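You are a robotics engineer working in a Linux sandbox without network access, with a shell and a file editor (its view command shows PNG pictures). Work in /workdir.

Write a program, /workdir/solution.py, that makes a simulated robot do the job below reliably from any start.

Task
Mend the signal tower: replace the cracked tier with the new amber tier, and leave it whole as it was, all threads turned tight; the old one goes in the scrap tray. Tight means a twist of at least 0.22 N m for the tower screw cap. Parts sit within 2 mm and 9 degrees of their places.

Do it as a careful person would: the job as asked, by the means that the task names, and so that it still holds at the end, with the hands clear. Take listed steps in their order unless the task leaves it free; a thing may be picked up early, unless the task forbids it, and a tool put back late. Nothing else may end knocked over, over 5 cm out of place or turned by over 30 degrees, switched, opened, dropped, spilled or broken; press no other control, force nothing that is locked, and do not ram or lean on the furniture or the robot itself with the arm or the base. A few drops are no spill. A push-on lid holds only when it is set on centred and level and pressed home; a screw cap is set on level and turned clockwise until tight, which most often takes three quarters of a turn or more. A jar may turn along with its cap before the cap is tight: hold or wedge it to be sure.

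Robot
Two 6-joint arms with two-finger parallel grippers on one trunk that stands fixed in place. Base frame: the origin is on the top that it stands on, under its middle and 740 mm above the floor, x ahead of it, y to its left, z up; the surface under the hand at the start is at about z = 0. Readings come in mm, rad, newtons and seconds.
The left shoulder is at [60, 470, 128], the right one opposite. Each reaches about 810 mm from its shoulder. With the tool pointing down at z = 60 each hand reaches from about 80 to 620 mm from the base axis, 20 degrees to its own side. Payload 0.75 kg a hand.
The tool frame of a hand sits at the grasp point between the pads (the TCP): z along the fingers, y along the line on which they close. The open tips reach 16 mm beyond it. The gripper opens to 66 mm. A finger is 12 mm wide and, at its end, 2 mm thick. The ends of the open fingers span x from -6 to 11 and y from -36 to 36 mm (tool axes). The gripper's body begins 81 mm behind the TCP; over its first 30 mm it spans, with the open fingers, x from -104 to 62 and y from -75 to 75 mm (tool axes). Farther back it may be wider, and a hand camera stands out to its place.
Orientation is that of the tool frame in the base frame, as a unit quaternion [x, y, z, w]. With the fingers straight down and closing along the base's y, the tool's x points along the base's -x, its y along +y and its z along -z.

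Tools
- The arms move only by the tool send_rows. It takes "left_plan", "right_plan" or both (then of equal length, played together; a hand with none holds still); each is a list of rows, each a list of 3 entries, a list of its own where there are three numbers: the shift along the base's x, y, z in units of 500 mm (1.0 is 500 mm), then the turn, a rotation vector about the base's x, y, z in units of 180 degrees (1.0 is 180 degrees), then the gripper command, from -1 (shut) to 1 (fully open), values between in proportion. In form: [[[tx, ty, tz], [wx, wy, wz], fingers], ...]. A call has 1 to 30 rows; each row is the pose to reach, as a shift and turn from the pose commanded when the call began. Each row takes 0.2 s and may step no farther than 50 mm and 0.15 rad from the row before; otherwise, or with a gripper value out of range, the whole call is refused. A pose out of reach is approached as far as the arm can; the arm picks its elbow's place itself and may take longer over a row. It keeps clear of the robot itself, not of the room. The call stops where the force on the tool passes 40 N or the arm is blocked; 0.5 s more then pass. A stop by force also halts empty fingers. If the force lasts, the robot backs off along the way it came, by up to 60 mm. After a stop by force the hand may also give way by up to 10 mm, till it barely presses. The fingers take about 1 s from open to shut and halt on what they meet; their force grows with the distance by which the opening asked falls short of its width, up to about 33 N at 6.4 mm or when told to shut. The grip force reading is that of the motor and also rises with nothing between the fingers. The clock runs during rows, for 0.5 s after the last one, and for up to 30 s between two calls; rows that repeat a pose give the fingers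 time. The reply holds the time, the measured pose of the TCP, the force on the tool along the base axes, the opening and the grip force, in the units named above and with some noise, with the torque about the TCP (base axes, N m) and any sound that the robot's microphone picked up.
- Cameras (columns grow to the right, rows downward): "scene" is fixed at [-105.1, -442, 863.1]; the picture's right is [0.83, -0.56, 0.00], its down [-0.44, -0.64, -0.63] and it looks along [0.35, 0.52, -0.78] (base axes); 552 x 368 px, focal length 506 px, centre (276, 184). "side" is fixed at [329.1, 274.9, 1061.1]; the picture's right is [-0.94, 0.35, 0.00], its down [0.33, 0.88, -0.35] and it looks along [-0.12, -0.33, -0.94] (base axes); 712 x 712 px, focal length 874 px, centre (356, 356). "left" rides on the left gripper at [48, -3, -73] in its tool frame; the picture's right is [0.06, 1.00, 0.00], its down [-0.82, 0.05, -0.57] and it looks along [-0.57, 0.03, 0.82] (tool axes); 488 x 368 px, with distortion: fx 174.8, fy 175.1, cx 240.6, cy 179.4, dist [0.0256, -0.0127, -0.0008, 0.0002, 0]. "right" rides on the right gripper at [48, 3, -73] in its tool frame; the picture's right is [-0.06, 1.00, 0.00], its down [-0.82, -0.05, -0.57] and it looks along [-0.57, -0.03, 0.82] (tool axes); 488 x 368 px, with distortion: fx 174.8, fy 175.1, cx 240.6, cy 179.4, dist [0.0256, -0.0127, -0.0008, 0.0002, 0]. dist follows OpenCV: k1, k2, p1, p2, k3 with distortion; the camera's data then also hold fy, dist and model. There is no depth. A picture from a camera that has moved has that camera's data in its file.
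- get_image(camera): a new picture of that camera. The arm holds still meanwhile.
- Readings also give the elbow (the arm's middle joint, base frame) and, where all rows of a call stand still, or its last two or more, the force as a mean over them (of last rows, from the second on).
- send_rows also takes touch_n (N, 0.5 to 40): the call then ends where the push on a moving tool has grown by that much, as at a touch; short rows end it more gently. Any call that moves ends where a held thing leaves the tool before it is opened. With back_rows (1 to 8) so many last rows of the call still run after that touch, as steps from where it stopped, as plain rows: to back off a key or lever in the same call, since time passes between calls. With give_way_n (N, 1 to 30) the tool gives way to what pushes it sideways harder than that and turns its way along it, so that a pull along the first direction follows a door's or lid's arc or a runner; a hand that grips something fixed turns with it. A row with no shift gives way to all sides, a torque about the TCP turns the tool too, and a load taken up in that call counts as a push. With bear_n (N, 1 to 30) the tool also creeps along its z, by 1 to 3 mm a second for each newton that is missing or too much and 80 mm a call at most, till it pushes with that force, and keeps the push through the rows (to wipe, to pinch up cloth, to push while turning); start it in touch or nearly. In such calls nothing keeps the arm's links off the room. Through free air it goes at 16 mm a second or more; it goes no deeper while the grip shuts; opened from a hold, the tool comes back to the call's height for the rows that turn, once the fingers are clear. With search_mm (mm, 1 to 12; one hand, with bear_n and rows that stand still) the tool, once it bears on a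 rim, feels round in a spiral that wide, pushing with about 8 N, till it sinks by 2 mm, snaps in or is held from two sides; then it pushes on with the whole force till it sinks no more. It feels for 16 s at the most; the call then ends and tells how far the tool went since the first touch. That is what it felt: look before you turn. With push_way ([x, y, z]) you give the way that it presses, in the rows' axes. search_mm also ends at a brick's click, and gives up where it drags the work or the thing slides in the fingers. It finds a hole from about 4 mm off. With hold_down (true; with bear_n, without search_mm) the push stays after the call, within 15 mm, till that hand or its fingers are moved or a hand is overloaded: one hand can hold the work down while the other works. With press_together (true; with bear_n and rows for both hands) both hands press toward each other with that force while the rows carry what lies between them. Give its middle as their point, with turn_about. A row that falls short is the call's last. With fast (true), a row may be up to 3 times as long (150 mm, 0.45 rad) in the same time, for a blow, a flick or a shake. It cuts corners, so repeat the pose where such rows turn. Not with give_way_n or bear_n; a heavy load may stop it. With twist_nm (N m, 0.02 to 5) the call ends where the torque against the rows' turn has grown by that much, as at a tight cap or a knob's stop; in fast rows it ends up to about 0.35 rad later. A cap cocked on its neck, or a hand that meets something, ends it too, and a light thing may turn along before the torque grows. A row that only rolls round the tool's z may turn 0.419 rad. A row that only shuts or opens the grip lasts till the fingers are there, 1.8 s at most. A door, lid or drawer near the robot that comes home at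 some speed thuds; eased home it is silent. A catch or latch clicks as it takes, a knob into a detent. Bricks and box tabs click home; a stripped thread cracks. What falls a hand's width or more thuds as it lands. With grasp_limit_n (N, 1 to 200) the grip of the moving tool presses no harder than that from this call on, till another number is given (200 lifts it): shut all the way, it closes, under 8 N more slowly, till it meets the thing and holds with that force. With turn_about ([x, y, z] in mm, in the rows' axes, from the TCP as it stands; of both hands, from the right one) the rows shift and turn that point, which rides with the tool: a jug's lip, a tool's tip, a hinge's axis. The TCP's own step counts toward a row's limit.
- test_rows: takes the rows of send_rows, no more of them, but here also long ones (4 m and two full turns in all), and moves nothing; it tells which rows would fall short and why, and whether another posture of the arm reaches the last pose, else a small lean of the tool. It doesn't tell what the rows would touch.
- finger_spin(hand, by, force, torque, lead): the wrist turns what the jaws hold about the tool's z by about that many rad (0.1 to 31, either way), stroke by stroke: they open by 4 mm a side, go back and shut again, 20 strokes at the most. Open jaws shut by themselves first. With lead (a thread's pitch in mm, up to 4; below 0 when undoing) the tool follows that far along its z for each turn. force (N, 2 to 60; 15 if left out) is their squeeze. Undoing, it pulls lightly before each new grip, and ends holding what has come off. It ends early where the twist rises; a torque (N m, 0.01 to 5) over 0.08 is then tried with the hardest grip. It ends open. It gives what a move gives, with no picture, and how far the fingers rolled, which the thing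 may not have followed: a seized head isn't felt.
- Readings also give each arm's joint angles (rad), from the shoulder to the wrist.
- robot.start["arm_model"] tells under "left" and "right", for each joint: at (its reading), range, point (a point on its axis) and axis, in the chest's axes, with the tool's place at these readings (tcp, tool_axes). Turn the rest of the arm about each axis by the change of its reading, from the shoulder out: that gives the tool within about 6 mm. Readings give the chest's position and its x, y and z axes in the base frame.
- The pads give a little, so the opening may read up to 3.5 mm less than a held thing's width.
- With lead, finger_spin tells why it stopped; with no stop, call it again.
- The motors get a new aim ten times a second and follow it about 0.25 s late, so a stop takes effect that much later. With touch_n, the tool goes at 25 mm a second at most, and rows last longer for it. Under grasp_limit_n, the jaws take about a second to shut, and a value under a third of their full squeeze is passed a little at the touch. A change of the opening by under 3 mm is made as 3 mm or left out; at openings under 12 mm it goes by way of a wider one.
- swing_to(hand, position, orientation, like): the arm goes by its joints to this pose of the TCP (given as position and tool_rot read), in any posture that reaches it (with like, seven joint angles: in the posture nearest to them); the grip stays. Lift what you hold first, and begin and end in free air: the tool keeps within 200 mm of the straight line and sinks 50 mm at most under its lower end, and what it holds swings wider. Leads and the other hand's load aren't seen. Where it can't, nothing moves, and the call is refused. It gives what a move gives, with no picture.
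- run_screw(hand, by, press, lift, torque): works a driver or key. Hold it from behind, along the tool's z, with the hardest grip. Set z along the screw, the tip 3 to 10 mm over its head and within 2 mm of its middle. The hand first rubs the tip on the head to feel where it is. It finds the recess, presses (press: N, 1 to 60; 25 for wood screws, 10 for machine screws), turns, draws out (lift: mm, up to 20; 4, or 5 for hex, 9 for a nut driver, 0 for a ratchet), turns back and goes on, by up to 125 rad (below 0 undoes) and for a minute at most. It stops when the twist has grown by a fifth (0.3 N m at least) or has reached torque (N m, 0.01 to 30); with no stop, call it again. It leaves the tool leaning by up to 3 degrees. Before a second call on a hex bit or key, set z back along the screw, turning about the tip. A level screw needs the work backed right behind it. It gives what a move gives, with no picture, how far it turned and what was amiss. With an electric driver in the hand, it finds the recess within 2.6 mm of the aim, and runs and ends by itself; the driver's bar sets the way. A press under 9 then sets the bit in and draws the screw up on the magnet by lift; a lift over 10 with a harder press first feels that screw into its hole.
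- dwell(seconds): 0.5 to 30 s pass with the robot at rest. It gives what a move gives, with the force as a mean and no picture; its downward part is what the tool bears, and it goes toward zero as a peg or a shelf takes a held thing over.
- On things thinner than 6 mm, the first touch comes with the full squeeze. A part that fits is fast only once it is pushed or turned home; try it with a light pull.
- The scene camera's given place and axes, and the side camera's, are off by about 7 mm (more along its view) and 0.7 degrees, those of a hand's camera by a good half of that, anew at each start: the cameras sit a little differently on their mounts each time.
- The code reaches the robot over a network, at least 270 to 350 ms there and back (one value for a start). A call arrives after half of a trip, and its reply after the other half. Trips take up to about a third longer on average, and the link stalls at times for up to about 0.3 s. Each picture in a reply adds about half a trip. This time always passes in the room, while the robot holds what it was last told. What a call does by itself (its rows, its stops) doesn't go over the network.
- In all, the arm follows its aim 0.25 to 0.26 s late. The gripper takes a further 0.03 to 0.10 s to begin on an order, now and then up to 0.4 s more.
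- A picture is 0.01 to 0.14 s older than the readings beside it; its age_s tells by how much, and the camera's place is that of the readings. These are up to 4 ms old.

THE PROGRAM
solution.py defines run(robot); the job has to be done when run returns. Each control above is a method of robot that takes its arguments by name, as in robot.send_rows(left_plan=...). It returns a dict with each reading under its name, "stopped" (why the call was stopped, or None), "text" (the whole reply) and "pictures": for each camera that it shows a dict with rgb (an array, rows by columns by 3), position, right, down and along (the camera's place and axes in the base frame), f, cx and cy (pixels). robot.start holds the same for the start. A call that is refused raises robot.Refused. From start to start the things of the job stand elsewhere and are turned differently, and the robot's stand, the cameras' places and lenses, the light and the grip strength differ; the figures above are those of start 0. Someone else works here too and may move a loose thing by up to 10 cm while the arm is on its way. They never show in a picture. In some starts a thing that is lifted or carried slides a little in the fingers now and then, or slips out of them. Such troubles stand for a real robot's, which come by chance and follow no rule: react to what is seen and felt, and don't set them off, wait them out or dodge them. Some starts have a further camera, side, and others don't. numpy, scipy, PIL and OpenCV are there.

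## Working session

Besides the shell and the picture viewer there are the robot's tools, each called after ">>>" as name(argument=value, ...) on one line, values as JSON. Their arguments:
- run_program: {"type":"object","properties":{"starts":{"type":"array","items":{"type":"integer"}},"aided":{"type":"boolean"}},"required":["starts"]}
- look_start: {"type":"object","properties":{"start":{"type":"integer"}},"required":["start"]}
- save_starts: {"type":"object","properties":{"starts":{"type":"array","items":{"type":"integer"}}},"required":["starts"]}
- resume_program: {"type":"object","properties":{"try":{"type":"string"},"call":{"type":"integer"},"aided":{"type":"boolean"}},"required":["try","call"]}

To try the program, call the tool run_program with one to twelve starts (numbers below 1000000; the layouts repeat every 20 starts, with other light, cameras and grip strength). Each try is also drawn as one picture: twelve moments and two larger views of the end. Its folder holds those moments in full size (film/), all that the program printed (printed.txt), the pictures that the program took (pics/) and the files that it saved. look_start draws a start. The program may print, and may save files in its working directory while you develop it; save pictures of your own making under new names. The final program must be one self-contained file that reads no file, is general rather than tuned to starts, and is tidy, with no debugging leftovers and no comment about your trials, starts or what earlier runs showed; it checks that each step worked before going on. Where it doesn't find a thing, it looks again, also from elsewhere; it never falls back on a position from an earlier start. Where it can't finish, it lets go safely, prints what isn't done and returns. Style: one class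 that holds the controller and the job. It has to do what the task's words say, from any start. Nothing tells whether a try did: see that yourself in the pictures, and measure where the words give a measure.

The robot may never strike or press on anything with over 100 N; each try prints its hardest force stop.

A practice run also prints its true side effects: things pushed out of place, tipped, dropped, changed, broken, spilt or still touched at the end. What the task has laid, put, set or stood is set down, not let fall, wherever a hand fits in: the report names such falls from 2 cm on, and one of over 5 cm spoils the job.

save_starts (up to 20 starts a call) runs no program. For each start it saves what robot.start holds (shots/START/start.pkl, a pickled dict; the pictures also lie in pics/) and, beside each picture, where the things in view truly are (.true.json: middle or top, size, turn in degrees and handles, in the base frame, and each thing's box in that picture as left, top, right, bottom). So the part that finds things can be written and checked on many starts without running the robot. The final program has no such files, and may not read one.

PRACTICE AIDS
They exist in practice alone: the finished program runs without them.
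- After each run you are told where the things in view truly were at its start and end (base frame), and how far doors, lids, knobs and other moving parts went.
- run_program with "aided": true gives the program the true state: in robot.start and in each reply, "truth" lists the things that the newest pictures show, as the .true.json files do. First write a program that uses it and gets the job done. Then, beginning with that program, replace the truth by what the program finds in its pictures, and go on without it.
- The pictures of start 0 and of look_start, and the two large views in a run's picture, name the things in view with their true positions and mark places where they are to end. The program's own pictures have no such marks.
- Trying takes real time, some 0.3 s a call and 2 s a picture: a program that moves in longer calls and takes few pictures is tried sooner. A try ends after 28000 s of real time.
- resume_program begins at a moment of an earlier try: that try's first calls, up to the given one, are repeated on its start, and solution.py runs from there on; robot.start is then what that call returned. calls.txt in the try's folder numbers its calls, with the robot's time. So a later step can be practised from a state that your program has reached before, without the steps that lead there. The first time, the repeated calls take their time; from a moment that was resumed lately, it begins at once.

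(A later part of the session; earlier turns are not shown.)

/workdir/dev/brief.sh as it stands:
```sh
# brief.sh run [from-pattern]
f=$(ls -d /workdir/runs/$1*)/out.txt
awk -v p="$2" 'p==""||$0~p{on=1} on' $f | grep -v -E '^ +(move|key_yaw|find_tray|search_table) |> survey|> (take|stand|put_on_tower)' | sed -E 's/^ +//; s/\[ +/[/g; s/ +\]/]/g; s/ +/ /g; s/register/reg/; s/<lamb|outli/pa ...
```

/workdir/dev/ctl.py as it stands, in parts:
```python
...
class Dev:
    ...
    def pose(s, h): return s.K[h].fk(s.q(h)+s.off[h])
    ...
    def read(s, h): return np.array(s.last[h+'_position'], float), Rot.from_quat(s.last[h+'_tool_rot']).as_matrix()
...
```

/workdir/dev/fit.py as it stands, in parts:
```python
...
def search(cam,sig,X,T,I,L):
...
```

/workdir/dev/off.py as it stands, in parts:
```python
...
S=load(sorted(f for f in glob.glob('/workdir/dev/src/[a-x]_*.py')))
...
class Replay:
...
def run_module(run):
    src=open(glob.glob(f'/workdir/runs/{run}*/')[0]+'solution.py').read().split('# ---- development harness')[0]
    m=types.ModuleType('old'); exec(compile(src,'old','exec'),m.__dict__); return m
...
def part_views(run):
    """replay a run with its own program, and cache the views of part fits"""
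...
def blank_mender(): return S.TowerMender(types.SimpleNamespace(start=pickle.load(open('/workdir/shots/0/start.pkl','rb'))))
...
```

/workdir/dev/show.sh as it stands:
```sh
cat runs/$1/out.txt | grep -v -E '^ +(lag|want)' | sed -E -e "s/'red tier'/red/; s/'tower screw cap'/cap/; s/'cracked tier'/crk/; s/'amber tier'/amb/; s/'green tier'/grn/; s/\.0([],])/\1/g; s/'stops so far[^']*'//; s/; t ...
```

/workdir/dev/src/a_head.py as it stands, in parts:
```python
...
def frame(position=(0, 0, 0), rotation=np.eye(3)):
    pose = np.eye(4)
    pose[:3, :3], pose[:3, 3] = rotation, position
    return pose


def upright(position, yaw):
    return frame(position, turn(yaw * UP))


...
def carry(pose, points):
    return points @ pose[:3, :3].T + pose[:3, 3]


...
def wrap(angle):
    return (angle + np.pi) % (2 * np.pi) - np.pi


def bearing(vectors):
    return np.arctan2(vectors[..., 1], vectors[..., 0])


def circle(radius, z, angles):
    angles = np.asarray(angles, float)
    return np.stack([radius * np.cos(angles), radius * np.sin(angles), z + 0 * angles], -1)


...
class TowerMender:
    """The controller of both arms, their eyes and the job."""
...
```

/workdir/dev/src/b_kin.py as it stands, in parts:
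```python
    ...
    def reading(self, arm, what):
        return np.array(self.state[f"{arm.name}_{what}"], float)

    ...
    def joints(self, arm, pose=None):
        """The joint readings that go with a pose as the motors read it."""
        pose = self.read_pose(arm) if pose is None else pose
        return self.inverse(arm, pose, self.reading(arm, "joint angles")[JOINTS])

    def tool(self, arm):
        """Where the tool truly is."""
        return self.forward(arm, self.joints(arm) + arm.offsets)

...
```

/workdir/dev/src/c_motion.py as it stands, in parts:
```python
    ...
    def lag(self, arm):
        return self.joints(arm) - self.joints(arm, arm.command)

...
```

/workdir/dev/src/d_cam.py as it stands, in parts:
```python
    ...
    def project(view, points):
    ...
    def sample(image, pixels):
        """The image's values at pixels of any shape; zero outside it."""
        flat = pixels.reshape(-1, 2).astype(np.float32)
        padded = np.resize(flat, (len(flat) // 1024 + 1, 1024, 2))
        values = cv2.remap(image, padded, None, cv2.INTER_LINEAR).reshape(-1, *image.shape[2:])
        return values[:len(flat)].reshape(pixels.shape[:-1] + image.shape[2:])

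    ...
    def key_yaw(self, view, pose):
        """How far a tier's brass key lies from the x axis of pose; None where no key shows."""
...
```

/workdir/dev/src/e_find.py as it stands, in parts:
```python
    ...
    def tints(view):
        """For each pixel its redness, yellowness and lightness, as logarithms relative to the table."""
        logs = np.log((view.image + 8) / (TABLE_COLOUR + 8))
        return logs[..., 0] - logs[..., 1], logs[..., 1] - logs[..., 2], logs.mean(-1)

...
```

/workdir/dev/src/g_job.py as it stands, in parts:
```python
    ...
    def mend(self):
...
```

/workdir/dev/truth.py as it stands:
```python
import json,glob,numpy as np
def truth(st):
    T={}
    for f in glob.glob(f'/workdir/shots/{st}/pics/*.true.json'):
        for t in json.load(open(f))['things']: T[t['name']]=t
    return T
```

```bash
cd /workdir && cat > dev/r1.py <<'EOF'
from off import *
run,a,b=sys.argv[1],int(sys.argv[2]),int(sys.argv[3])
O=run_module(run); R=Replay(run); m=O.TowerMender(R)
snd=O.TowerMender.send
def send(s,arm,poses,**o):
    j0=s.joints(arm); r=snd(s,arm,poses,**o)
    if a<=R.i<=b:
        print(R.i,s.tool(arm)[:3,3].round(1),'made',np.degrees(s.joints(arm)-j0),'lag',np.degrees(s.lag(arm)),'rise',np.degrees(arm.lag_rising)[:3],'fall',np.degrees(arm.lag_falling)[:3],s.reading(arm,'contact_force').round())
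    if R.i>=b: sys.exit()
    return r
O.TowerMender.send=send; m.mend()
EOF
cd dev && python3 r1.py 024_start30 355 380 | sed -E 's/ +/ /g; s/\[ /[/g'; cd ..; grep -h -A3 -E '^ +feel' runs/02[234]_*/out.txt | grep -B2 -A0 -E 'inspect (left|right) (red|amber)' | grep feel | sed -E 's/.*left ([-0-9.]+) drag.*/\1/' | sort -n | tr '\n' ' '
```

```text
Trying again: the scrap tray is not where it was.
355 [116.2 -49.8 193.2] made [0.54 0.9 -1.12 -1.2 0.7 96.55] lag [0.54 0.92 -1.2 -1.18 0.83 0.11] rise [-0.09 0.33 0.31] fall [0.15 2.01 0.55] [1. -0. -9.]
356 [115.8 -52.2 193.2] made [0.03 -0.01 0.02 -0.03 0.68 0.53] lag [0.57 0.91 -1.18 -1.21 1.51 0.63] rise [-0.09 0.33 0.31] fall [0.15 2.01 0.55] [-1. -3. -2.]
358 [116.5 -53.3 195.9] made [-0.51 0.39 -1.07 0.81 1.56 -300.59] lag [0.05 1.3 -2.25 -0.36 3.07 0.61] rise [-0.09 0.33 0.31] fall [0.15 2.01 0.55] [-1. -7. -3.]
359 [117.1 -50.3 202.6] made [-0.26 0.03 -1.35 0.49 0.53 -0.2 ] lag [0.29 2.41 -1.93 -0.73 2.79 0.26] rise [-0.09 0.33 0.31] fall [0.15 2.01 0.55] [-0. -2. -5.]
360 [116.5 -50.3 202.7] made [0.08 -0.02 0. 0. 0.01 0.08] lag [0.13 2.57 -2.23 -0.62 3.08 0.06] rise [-0.09 0.33 0.06] fall [0.19 2.16 0.55] [0. 5. -0.]
361 [116.5 -49.9 202.7] made [-0.19 0.08 -0.12 0.41 0.03 -0.04] lag [0.22 2.8 -2.47 -0.61 3.23 0.38] rise [-0.09 0.33 -0.07] fall [0.19 2.31 0.55] [0. 5. 0.]
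362 [116.8 -49.3 203. ] made [0.12 -0.12 0.12 -0.32 -0.34 -0.13] lag [0.18 2.83 -2.61 -0.56 3.02 0.44] rise [-0.09 0.33 -0.32] fall [0.2 2.46 0.55] [2. 11. 3.]
363 [116.8 -49.3 203.1] made [-0. -0. -0.02 0. 0.02 -0. ] lag [0.35 2.94 -2.87 -0.96 3.28 0.08] rise [-0.09 0.33 -0.57] fall [0.2 2.57 0.55] [2. 8. 2.]
364 [115.9 -49.7 202.6] made [-0.14 -0.24 0.44 0.54 -0.39 0.12] lag [0.29 2.85 -2.57 -0.54 3.02 0.19] rise [-0.09 0.33 -0.69] fall [0.28 2.72 0.55] [2. 10. 2.]
365 [116. -50.1 201.3] made [0.01 -0.01 0.26 -0.06 -0.16 -0.24] lag [0.1 1.54 -2.38 -0.34 2.9 0.38] rise [-0.09 0.33 -0.94] fall [0.28 2.76 0.55] [0. 5. 4.]
366 [117.2 -49.9 201.2] made [0.04 0.08 -0.08 -0.41 0.01 0.05] lag [0.13 1.62 -2.72 -0.69 3.18 0.13] rise [-0.09 0.33 -1.19] fall [0.28 2.76 0.55] [1. 3. 3.]
367 [117.7 -50. 201.1] made [-0.07 -0.01 0.03 0. -0.02 -0.07] lag [0.06 1.61 -2.69 -0.69 3.16 0.07] rise [-0.09 0.33 -1.44] fall [0.28 2.76 0.55] [1. 4. 5.]
368 [118.2 -51.3 205.2] made [-0.85 -0.99 0.61 1.62 -0.62 100.85] lag [0. 0. 0. 0. 0. 0.] rise [-0.09 0.33 -1.44] fall [0.28 2.76 0.55] [0. -2. -1.]
369 [118.2 -51.3 205.2] made [0. 0. 0. 0. 0. 0.] lag [0. 0. 0. 0. 0. 0.] rise [-0.09 0.33 -1.44] fall [0.28 2.76 0.55] [0. 2. 2.]
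370 [117.8 -51.2 205.2] made [0.01 -0.06 0.09 0.08 -0.13 -10.42] lag [0.01 -0.06 0.09 0.09 -0.12 0.1 ] rise [-0.09 0.33 -1.44] fall [0.28 2.76 0.55] [-1. -4. -2.]
371 [116.5 -48.8 190.1] made [0.67 0.55 2.12 -0.96 -2.69 0.12] lag [-0.27 -0.46 -0.7 0.44 0.46 -0.93] rise [-0.09 0.33 -1.44] fall [0.28 2.76 0.55] [1. 2. 4.]
372 [114.8 -50.9 195.9] made [0.02 -0.09 -0.99 0.37 1.7 0.23] lag [0.11 -0.16 0.31 0.19 0.02 -0.48] rise [-0.09 0.33 -1.14] fall [0.28 2.76 0.55] [-1. -6. -4.]
373 [116.7 -50.2 195.5] made [-0.11 0.07 -0.02 -0.27 -0.22 0.01] lag [-0.02 -0.35 -0.35 0.38 0.56 -0.59] rise [-0.09 0.18 -1.14] fall [0.28 2.76 0.48] [-1. -4. 1.]
374 [116.2 -52.1 190.3] made [0.26 -0.01 1. -0.49 -0.52 0.2 ] lag [-0.11 -0.37 -0.45 0.25 0.27 -0.74] rise [-0.09 0.03 -1.14] fall [0.28 2.76 0.48] [0. 2. 3.]
375 [115. -50.8 193.6] made [0.03 0.14 -0.82 0.34 0.6 0.46] lag [0.12 -0.4 0.4 0.17 -0.06 -0.36] rise [-0.1 -0.12 -0.94] fall [0.28 2.76 0.48] [-2. -9. -4.]
376 [116.7 -48.1 193.1] made [0.01 0.07 0. -0.4 -0.81 -0.07] lag [0.1 -0.45 -0.24 0.19 -0.01 -0.13] rise [-0.1 -0.2 -0.94] fall [0.28 2.76 0.46] [0. 2. 3.]
377 [115.6 -50.1 191. ] made [-0.02 0.13 0.21 0.29 0.42 -0.04] lag [0.07 -0.53 -0.03 0.11 -0.54 -0.11] rise [-0.1 -0.35 -0.94] fall [0.28 2.76 0.46] [1. 2. 3.]
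378 [116.6 -51.4 191. ] made [-0.02 -0.02 0.04 -0.28 0.29 -0.01] lag [0.07 1.15 -0.2 0.21 -0.19 -0.07] rise [-0.1 -0.4 -0.94] fall [0.28 2.76 0.46] [1. 8. 1.]
379 [115.1 -44.9 191. ] made [-0.15 0.03 -0.02 1.02 -1.76 -0.21] lag [-0.06 1.2 -0.26 0.16 0.17 -0.27] rise [-0.1 -0.4 -0.94] fall [0.28 2.76 0.46] [2. 8. 3.]
380 [110.6 -46.5 191. ] made [0.34 -0.02 0.03 0.48 0.58 0.05] lag [0.28 1.19 -0.23 0.64 0.75 -0.22] rise [-0.1 -0.4 -0.94] fall [0.28 2.76 0.46] [-3. 0. -0.]
7.8 8.6 8.7 8.8 8.9 8.9 8.9 9.0 9.0 9.0 9.0 9.1 9.1 9.1 9.2 9.3 9.3 9.4 9.4 9.5 9.6 9.6 9.6 9.6 9.8 9.9 10.0 10.1 10.2 10.2 10.3 10.4 10.4 10.6 11.1 14.2 14.3 14.6 14.9 15.3 
```

```bash
cd /workdir && bash dev/brief.sh 024_start30 'bring cap tower' 420 | sed -n 8,24p; grep -h "search_mm" runs/02[234]_*/out.txt | sed -E 's/.*search_mm.: 5\} //; s/(left|right) joints allow[^]]*\]//; s/; the commanded pose is now the measured one/ CM/; s/it sank and bears again, or is held from two sides/SANK/' | cut -c1-170; grep -c search_mm runs/02[234]_*/out.txt | tr '\n' ' ' | sed 's/runs.02._start//g; s/.out.txt//g'
```

```text
inspect [279.1 -77.8 1.3] yaw179.6 tilt0.0 TRUE [282.0, -77.0] z0.0 key79 tilt0 tower [117.3 -51.]
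settle #330 r [279.1 -78.2 23.7] h-46 l0.3 s0.758 F[1.4 2.4 -0.8] Tz-0.02 w65.9 miss[-0. 0.4 0.6][-0. -0.3 0.3]
grip #331 -1 r [278.8 -78.9 23.9] h-46 l0.4 s0.758 F[0.3 0.9 -0.2] Tz0.03 w52.7
> thread_on_rod right #332 t598
reg f75 right part q0.97 d[0. -0.3 0.8] [0.1 0.9 0.]
check_held True grip [-0.7 0.7 23.4] -> [118.2 -51.9 201.5] yaw-165.7 tilt0.7 TRUE [121.0, -51.0] z202.0 key93 tilt0
reg f76 right tower q0.70 d[0.1 0.4 1.2] [0. -0.3 -0.5]
reg f77 right part q0.97 d[-0.4 -0.3 0.] [0.1 0.1 -0.]
check_held True grip [-1.1 0.4 23.5] -> [117.5 -51.2 186.1] yaw-165.6 tilt0.6 TRUE [120.0, -50.0] z187.0 key94 tilt1
reg f78 right tower q0.74 d[0.3 -0.1 -0.2] [-0.2 -0.1 -0.4]
settle #345 r [116.3 -51.9 206.3] h-53 l0.7 s0.831 F[-1.4 -4.7 -4.4] Tz-0.02 w52.7 miss[-0.7 0.2 -0.8][-0. 0.1 -0.]
feel #351 r [116.1 -49. 200.] h-53 l1.7 s0.824 F[0.4 5.9 15.6] Tz0.03 w52.7 miss[-0.5 -2.7 -11.6][-1.1 0.2 0.] left 11.6 drag 3.6
reg f79 right part q0.95 d[0.1 -0.1 -0.1] [0. -0. 0.]
check_held True grip [-1. 0.3 23.4] -> [117.1 -47.6 176.7] yaw-165.5 tilt1.1 TRUE [120.0, -46.0] z176.0 key94 tilt2
reg f80 right tower q0.75 d[0.3 -0.3 0.1] [0. -0.1 -0.3]
# 353 send_rows {'bear_n': 8, 'search_mm': 5} STOP stopped in row 3 (right hand): it sank and bears again, or is held from two sides; the commanded pose is now the measured one | right joints allow a turn about the tool's z of: [2.094, -4.014] the right tool went since the first touch: [-0.1, -3.7, -6.3] stopped in row 3 (right hand): it sank and bears again, or is held from two sides; the commanded pose is now the m
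reg f81 right part q0.97 d[0. 0.2 0.1] [0.2 1.4 -0.]
STOP stopped in row 3 (right hand): SANK CM |  the right tool went since the first touch: [-2.3, -2.0, -55.7] stopped in row 3 (right hand): it sank and bears again, or i
STOP stopped in row 3 (left hand): SANK CM |  the left tool went since the first touch: [-0.1, 0.4, -40.1] stopped in row 3 (left hand): it sank and bears again, or is he
 None |  the left tool went since the first touch: [-8.1, -1.5, -1.9]
 None |  the left tool went since the first touch: [-7.5, -5.1, -4.2]
STOP stopped in row 3 (right hand): SANK CM |  the right tool went since the first touch: [-0.1, -3.7, -6.3] stopped in row 3 (right hand): it sank and bears again, or is
0:0 1:0 2:0 3:1 4:0 5:1 9:0 26:0 27:2 28:0 30:1 31:0 32:0 33:0 34:0 35:0 36:0 37:0 38:0 
```

```bash
cd /workdir/dev && cat > k1.py <<'EOF'
from off import *
import io,contextlib
for run in sys.argv[1:]:
    with contextlib.redirect_stdout(io.StringIO()): part_views(run)
EOF
(python3 k1.py 024_start26 024_start28 024_start31 024_start33 024_start35 024_start37 023_start5 023_start9 &  python3 k1.py 024_start27 024_start30 024_start32 024_start34 024_start36 024_start38 023_start1 023_start3; wait) 2>&1 | tail -3
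cat > k2.py <<'EOF'
from off import *
m=blank_mender(); rows=[]
for f in sorted(glob.glob('/workdir/runs/02[34]*/parts.pkl')):
    run=f.split('/')[-2]
    for o in part_views(run):
        if o['name']=='cap' or o['quality']<.6 or o['truth'] is None or o['truth']['tilt']>5: continue
        v=o['view']; k=m.key_yaw(v,o['pose'])
        if k is None: continue
        P=o['pose']@S.upright((0,0,0),k); W=o['tool']@P if o['held'] else P
        err=np.degrees(S.wrap(S.bearing(W[:3,0])-np.radians(o['truth']['yaw']-90)))
        eye=S.carry(np.linalg.inv(P),v.pose[:3,3])
        rows.append((int(run.split('start')[1]),v.camera=='left',bool(o['held']),np.degrees(S.bearing(eye)),np.degrees(np.arctan2(np.hypot(*eye[:2]),eye[2]-46)),err,o['call']))
R=np.array(rows,float); pickle.dump(R,open('keys.pkl','wb'))
for held in (0,1):
    Q=R[(R[:,2]==held)&(np.abs(R[:,5])<12)]
    print('held',held,len(Q),'outliers',np.sum((R[:,2]==held)&(np.abs(R[:,5])>=12)),'std',Q[:,5].std().round(2))
    for a in range(-180,180,30):
        q=Q[(Q[:,3]>=a)&(Q[:,3]<a+30)]
        if len(q): print('  eye',a,len(q),'mean %.1f sd %.1f'%(q[:,5].mean(),q[:,5].std()))
    print({(int(s),int(l)):round(float(Q[(Q[:,0]==s)&(Q[:,1]==l),5].mean()),1) for s,l in sorted(set(map(tuple,Q[:,:2])))})
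EOF
python3 k2.py
```

```text
held 0 128 outliers 0 std 1.57
  eye -180 3 mean -0.9 sd 1.2
  eye -150 8 mean -1.1 sd 1.0
  eye -120 13 mean -1.8 sd 0.6
  eye -90 22 mean -2.3 sd 0.8
  eye -60 5 mean -1.8 sd 0.9
  eye -30 4 mean -0.5 sd 0.6
  eye 0 33 mean 0.1 sd 0.8
  eye 30 5 mean 1.3 sd 0.3
  eye 60 15 mean 1.3 sd 0.8
  eye 90 8 mean 1.5 sd 0.5
  eye 120 5 mean 0.9 sd 0.4
  eye 150 7 mean 0.9 sd 0.9
{(1, 0): 1.0, (1, 1): -3.9, (3, 0): 1.4, (3, 1): -1.3, (5, 1): -1.4, (9, 0): 1.8, (9, 1): -2.3, (26, 0): 0.0, (26, 1): -1.9, (27, 1): -0.8, (28, 0): 1.1, (28, 1): -0.8, (30, 0): 0.2, (30, 1): -2.9, (31, 0): 0.3, (31, 1): -0.8, (32, 0): 0.4, (32, 1): -2.4, (33, 0): 1.6, (33, 1): -1.2, (34, 1): -2.0, (35, 0): 0.9, (35, 1): -2.0, (36, 0): -1.0, (36, 1): -3.5, (37, 0): 1.1, (37, 1): -0.3, (38, 0): 1.4, (38, 1): -2.4}
held 1 165 outliers 5 std 2.4
  eye -180 2 mean -0.1 sd 0.2
  eye -150 11 mean -0.8 sd 0.7
  eye -120 18 mean -1.8 sd 1.0
  eye -90 46 mean -3.9 sd 2.0
  eye -60 7 mean -1.9 sd 0.8
  eye -30 2 mean -0.5 sd 0.1
  eye 0 40 mean 0.3 sd 0.8
  eye 30 4 mean 1.3 sd 1.2
  eye 60 17 mean 1.5 sd 0.8
  eye 90 10 mean 1.4 sd 1.0
  eye 120 4 mean 0.8 sd 0.4
  eye 150 4 mean 0.7 sd 0.4
{(1, 0): 1.2, (1, 1): -5.6, (3, 0): 1.3, (3, 1): -1.7, (5, 1): -2.0, (9, 0): 1.4, (9, 1): -2.2, (26, 0): 0.4, (26, 1): -4.3, (27, 1): -0.8, (28, 0): 1.3, (28, 1): -0.9, (30, 0): 0.6, (30, 1): -1.9, (31, 0): 0.3, (31, 1): -0.9, (32, 0): 1.2, (32, 1): -4.5, (33, 0): 1.3, (33, 1): -4.5, (34, 1): -2.9, (35, 0): 0.8, (35, 1): -3.2, (36, 0): -0.8, (36, 1): -2.5, (37, 0): 2.5, (37, 1): -0.7, (38, 0): 1.4, (38, 1): -1.5}
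```

```bash
cd /workdir/dev && cat > k3.py <<'EOF'
from off import *
m=blank_mender(); O=[]
for f in sorted(glob.glob('/workdir/runs/02[34]*/parts.pkl')):
    for o in part_views(f.split('/')[-2]):
        if o['name']=='cap' or o['quality']<.6 or o['truth'] is None or o['truth']['tilt']>5: continue
        v=o['view']; r={}
        for dz in (0,1,1.5,2,2.5,3,4):
            k=m.key_yaw(v,o['pose']@S.frame((0,0,-dz)))
            if k is None: break
            P=o['pose']@S.upright((0,0,0),k); W=o['tool']@P if o['held'] else P
            r[dz]=np.degrees(S.wrap(S.bearing(W[:3,0])-np.radians(o['truth']['yaw']-90)))
        else:
            eye=S.carry(np.linalg.inv(P),v.pose[:3,3])
            O.append((bool(o['held']),np.degrees(np.arctan2(np.hypot(*eye[:2]),eye[2]-46)),r,f.split('/')[-2],o['call']))
for lo,hi in ((0,35),(35,45),(45,56),(56,90)):
    for held in (0,1):
        Q=[o[2] for o in O if o[0]==held and lo<=o[1]<hi and abs(o[2][2])<12]
        if Q: print(lo,hi,held,len(Q),{dz:round(float(np.sqrt(np.mean([q[dz]**2 for q in Q]))),2) for dz in Q[0]})
print([(o[3],o[4],round(o[1]),round(o[2][2])) for o in O if abs(o[2][2])>=3.5])
EOF
python3 k3.py; cd ..; python3 - <<'EOF'
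import re,glob
for f in sorted(glob.glob('runs/02[234]*/out.txt')):
    t=open(f).read().split('> screw_tight')
    if len(t)<2: continue
    L=t[-1].split('\n'); tot=0; h=float(re.findall(r' h(-?\d+)',t[-2])[-1]); closed=True; fin=[]; run=[]; sn=None
    for l in L:
        m=re.search(r'(roll|grip|settle) #\d+ (-?\d+)?.* h(-?\d+).*Tz(-?[\d.]+)',l)
        if not m: continue
        if m[1]=='grip': closed=m[2]=='-1'
        if m[1]=='roll' and closed:
            tot+=h-float(m[3])
            if m[2]=='-3': fin.append(m[4])
            else: run.append(m[4]); sn=tot
        h=float(m[3])
    print(f[5:17],'snug',sn,'end',tot,' '.join(run),'|',' '.join(fin))
EOF
```

```text
0 35 0 83 {0: 1.15, 1: 0.94, 1.5: 1.4, 2: 1.97, 2.5: 2.57, 3: 3.18, 4: 4.41}
0 35 1 10 {0: 0.88, 1: 0.87, 1.5: 1.66, 2: 2.45, 2.5: 3.23, 3: 3.97, 4: 5.45}
35 45 0 40 {0: 2.12, 1: 0.65, 1.5: 1.69, 2: 2.88, 2.5: 4.08, 3: 5.26, 4: 7.65}
35 45 1 98 {0: 1.22, 1: 1.16, 1.5: 1.97, 2: 2.85, 2.5: 3.72, 3: 4.59, 4: 6.3}
45 56 0 5 {0: 2.79, 1: 0.82, 1.5: 2.36, 2: 4.01, 2.5: 5.72, 3: 7.53, 4: 10.89}
45 56 1 42 {0: 3.03, 1: 1.13, 1.5: 2.91, 2: 4.78, 2.5: 6.7, 3: 8.59, 4: 12.29}
56 90 1 19 {0: 10.53, 1: 6.79, 1.5: 5.93, 2: 6.52, 2.5: 8.51, 3: 11.12, 4: 16.85}
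[('023_start1', 118, 50, 4), ('023_start1', 129, 64, -13), ('023_start1', 131, 64, 8), ('023_start1', 210, 38, -4), ('023_start3', 136, 40, 4), ('023_start3', 148, 50, 6), ('023_start3', 150, 50, 7), ('023_start3', 179, 35, -4), ('023_start5', 114, 53, 5), ('023_start5', 116, 53, 6), ('023_start5', 230, 52, 4), ('023_start5', 232, 52, 5), ('023_start5', 240, 53, 5), ('023_start5', 266, 52, 5), ('023_start5', 268, 52, 5), ('023_start9', 122, 51, 5), ('023_start9', 171, 53, 5), ('023_start9', 173, 48, 5), ('023_start9', 190, 44, -4), ('024_start26', 123, 48, 5), ('024_start26', 149, 60, 5), ('024_start26', 157, 56, 6), ('024_start26', 165, 56, 6), ('024_start26', 171, 56, 7), ('024_start26', 173, 56, 7), ('024_start27', 97, 38, 4), ('024_start27', 99, 38, 4), ('024_start27', 127, 38, 4), ('024_start27', 129, 38, 4), ('024_start27', 210, 37, 4), ('024_start27', 212, 37, 4), ('024_start28', 157, 38, 4), ('024_start30', 248, 40, -4), ('024_start31', 177, 52, 6), ('024_start31', 179, 52, 6), ('024_start31', 213, 38, -5), ('024_start31', 215, 38, -4), ('024_start32', 154, 49, 4), ('024_start32', 164, 69, -7), ('024_start32', 172, 69, -7), ('024_start32', 180, 69, -8), ('024_start32', 188, 69, -7), ('024_start32', 194, 69, 9), ('024_start32', 196, 69, 8), ('024_start32', 256, 55, -5), ('024_start32', 258, 55, -5), ('024_start32', 285, 42, -4), ('024_start33', 118, 38, -4), ('024_start33', 120, 38, -4), ('024_start33', 137, 47, 4), ('024_start33', 156, 62, 5), ('024_start33', 164, 62, 5), ('024_start33', 172, 62, 5), ('024_start33', 180, 62, 6), ('024_start33', 186, 62, 7), ('024_start33', 188, 62, 7), ('024_start33', 248, 50, -5), ('024_start33', 250, 50, -5), ('024_start33', 293, 37, -4), ('024_start33', 295, 37, -4), ('024_start34', 186, 50, 4), ('024_start34', 227, 54, 5), ('024_start34',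 229, 54, 5), ('024_start34', 256, 41, 4), ('024_start35', 167, 53, 5), ('024_start35', 169, 53, 5), ('024_start35', 234, 51, 5), ('024_start35', 236, 51, 5), ('024_start35', 347, 54, 5), ('024_start35', 349, 54, 5), ('024_start35', 398, 53, 5), ('024_start35', 400, 53, 5), ('024_start35', 412, 53, 5), ('024_start35', 428, 40, 4), ('024_start35', 439, 40, 4), ('024_start35', 447, 54, 4), ('024_start35', 449, 54, 5), ('024_start36', 162, 49, 5), ('024_start36', 185, 32, -4), ('024_start36', 195, 39, -5), ('024_start36', 197, 39, -6), ('024_start36', 226, 32, -4), ('024_start37', 113, 40, 4), ('024_start37', 115, 40, 4), ('024_start37', 159, 38, 4), ('024_start37', 161, 37, 4), ('024_start37', 178, 40, 4), ('024_start37', 190, 53, -6), ('024_start37', 192, 53, -5), ('024_start37', 235, 39, 4), ('024_start37', 258, 33, 4), ('024_start38', 122, 38, -4), ('024_start38', 170, 39, 4), ('024_start38', 178, 39, 4), ('024_start38', 256, 42, 4)]
022_start0/o snug 1075.0 end 1082.0 0.03 0.05 0.08 0.10 -0.24 | 0.24 0.28 0.36
023_start1/o snug 1078.0 end 1082.0 0.03 0.06 0.05 0.02 -0.24 | 0.25 0.32
023_start3/o snug 1077.0 end 1079.0 0.01 0.02 0.05 0.05 -0.29 | 0.36
023_start4/o snug 1075.0 end 1077.0 0.05 -0.02 0.10 0.05 -0.25 | 0.34
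023_start5/o snug 1081.0 end 1083.0 0.04 0.06 0.04 0.06 -0.33 | 0.36
023_start9/o snug 1084.0 end 1086.0 0.06 0.05 0.03 0.02 -0.25 | 0.32
024_start28/ snug 1078.0 end 1080.0 0.04 0.08 0.07 0.07 -0.31 | 0.32
024_start30/ snug 1075.0 end 1080.0 0.05 0.05 0.04 0.04 -0.28 | 0.29 0.34
024_start31/ snug 1078.0 end 1083.0 0.03 0.05 0.08 0.02 -0.28 | 0.28 0.35
024_start32/ snug 1078.0 end 1079.0 0.09 0.00 0.03 0.06 -0.33 | 0.34
024_start33/ snug 1074.0 end 1082.0 0.06 0.06 0.11 0.08 -0.26 | 0.30 0.32 0.40
024_start34/ snug 1075.0 end 1080.0 0.07 0.03 0.03 0.02 -0.28 | 0.28 0.39
024_start35/ snug 1095.0 end 1100.0 0.09 -0.02 0.06 0.06 -0.27 | 0.30 0.34
024_start36/ snug 1080.0 end 1082.0 0.02 0.02 0.11 0.07 -0.31 | 0.36
024_start37/ snug 1076.0 end 1081.0 0.05 0.04 0.10 0.08 -0.24 | 0.24 0.33
024_start38/ snug 1080.0 end 1082.0 0.04 0.07 0.08 0.07 -0.30 | 0.38
```

```bash
cd /workdir && python3 - <<'EOF'
import re,glob,numpy as np
M=[]
for f in sorted(glob.glob('runs/02[234]*/out.txt')):
    for l in open(f):
        m=re.search(r'settle #(\d+).* s([\d.]+) F.*miss\[([^]]*)\]\[([^]]*)\]',l)
        if m: M.append((np.linalg.norm(np.array(m[3].split(),float)),f[5:16],m[1],m[2],m[3]))
M.sort(); print(len(M),np.percentile([m[0] for m in M],[50,90,97])); print(*M[-9:],sep='\n')
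EOF
cd dev; cat > k4.py <<'EOF'
from off import *
m=blank_mender(); A=[];C=[]
for f in sorted(glob.glob('/workdir/runs/02[34]*/parts.pkl')):
    for o in part_views(f.split('/')[-2]):
        if o['quality']<.6 or o['held'] or o['truth'] is None: continue
        v=o['view']; light=m.tints(v)[2]
        if o['name']=='cap':
            g=np.mgrid[-7:7.1:1,-7:7.1:1,18:19].reshape(3,-1).T
            s=m.sample(light,m.project(v,S.carry(o['pose'],g))); C.append((round(float(np.median(s)-s.min()),2),o['truth']['tilt']))
        else:
            p=np.vstack([S.circle(r,46,S.YAWS) for r in (8,16)])
            A.append((np.median(m.sample(light,m.project(v,S.carry(o['pose'],p)))),np.median(m.sample(light,m.project(v,S.carry(o['pose'],S.circle(24.3,46,S.YAWS)))))))
A=np.array(A); print('recess',np.percentile(A[:,0],[0,10,50,90,100]),'ring',np.percentile(A[:,1],[0,10,50,90,100])); print(sorted(C))
EOF
python3 k4.py
```

```text
338 [0.70710678 1.348294   2.89092855]
(np.float64(3.395585369269929), '023_start1/', '295', '0.797', '-1.  -1.8 -2.7')
(np.float64(3.6565010597564442), '023_start9/', '477', '0.988', '1.  0.9 3.4')
(np.float64(3.8223029707232783), '024_start35', '342', '0.902', ' 0.4 -0.1  3.8')
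(np.float64(4.567274898667694), '023_start9/', '81', '0.989', '-0.6  0.5 -4.5')
(np.float64(5.383307533477908), '023_start9/', '430', '0.979', ' 0.8 -0.5  5.3')
(np.float64(5.481788029466298), '024_start38', '219', '0.896', ' 0.  -1.4  5.3')
(np.float64(6.001666435249463), '024_start30', '379', '0.821', ' 1.1 -5.9 -0. ')
(np.float64(7.026378868236469), '023_start9/', '497', '0.988', ' 1.3  1.2 -6.8')
(np.float64(7.535250493513803), '024_start30', '366', '0.832', '-1.1 -0.9 -7.4')
recess [-1.9  -1.77 -1.63 -1.22 -0.67] ring [-0.77 -0.63 -0.51 -0.33 -0.05]
[(0.03, 0), (0.03, 0), (0.03, 0), (0.04, 0), (0.04, 0), (0.04, 0), (0.04, 0), (0.04, 0), (0.04, 0), (0.04, 0), (0.04, 0), (0.04, 0), (0.04, 0), (0.05, 0), (0.05, 0), (0.05, 0), (0.05, 0), (0.05, 0), (0.05, 0), (0.05, 0), (0.05, 0), (0.05, 0), (0.05, 0), (0.05, 0), (0.05, 0), (0.05, 0), (0.05, 0), (0.05, 0), (0.05, 0), (0.05, 0), (0.06, 0), (0.06, 0), (0.06, 0), (0.06, 0), (0.06, 0), (0.06, 0), (0.06, 0), (0.06, 0), (0.07, 0), (0.07, 0), (0.07, 0), (0.07, 0), (0.07, 0), (0.07, 0), (0.07, 0), (0.08, 0), (1.41, 180), (1.46, 180), (1.94, 180)]
```

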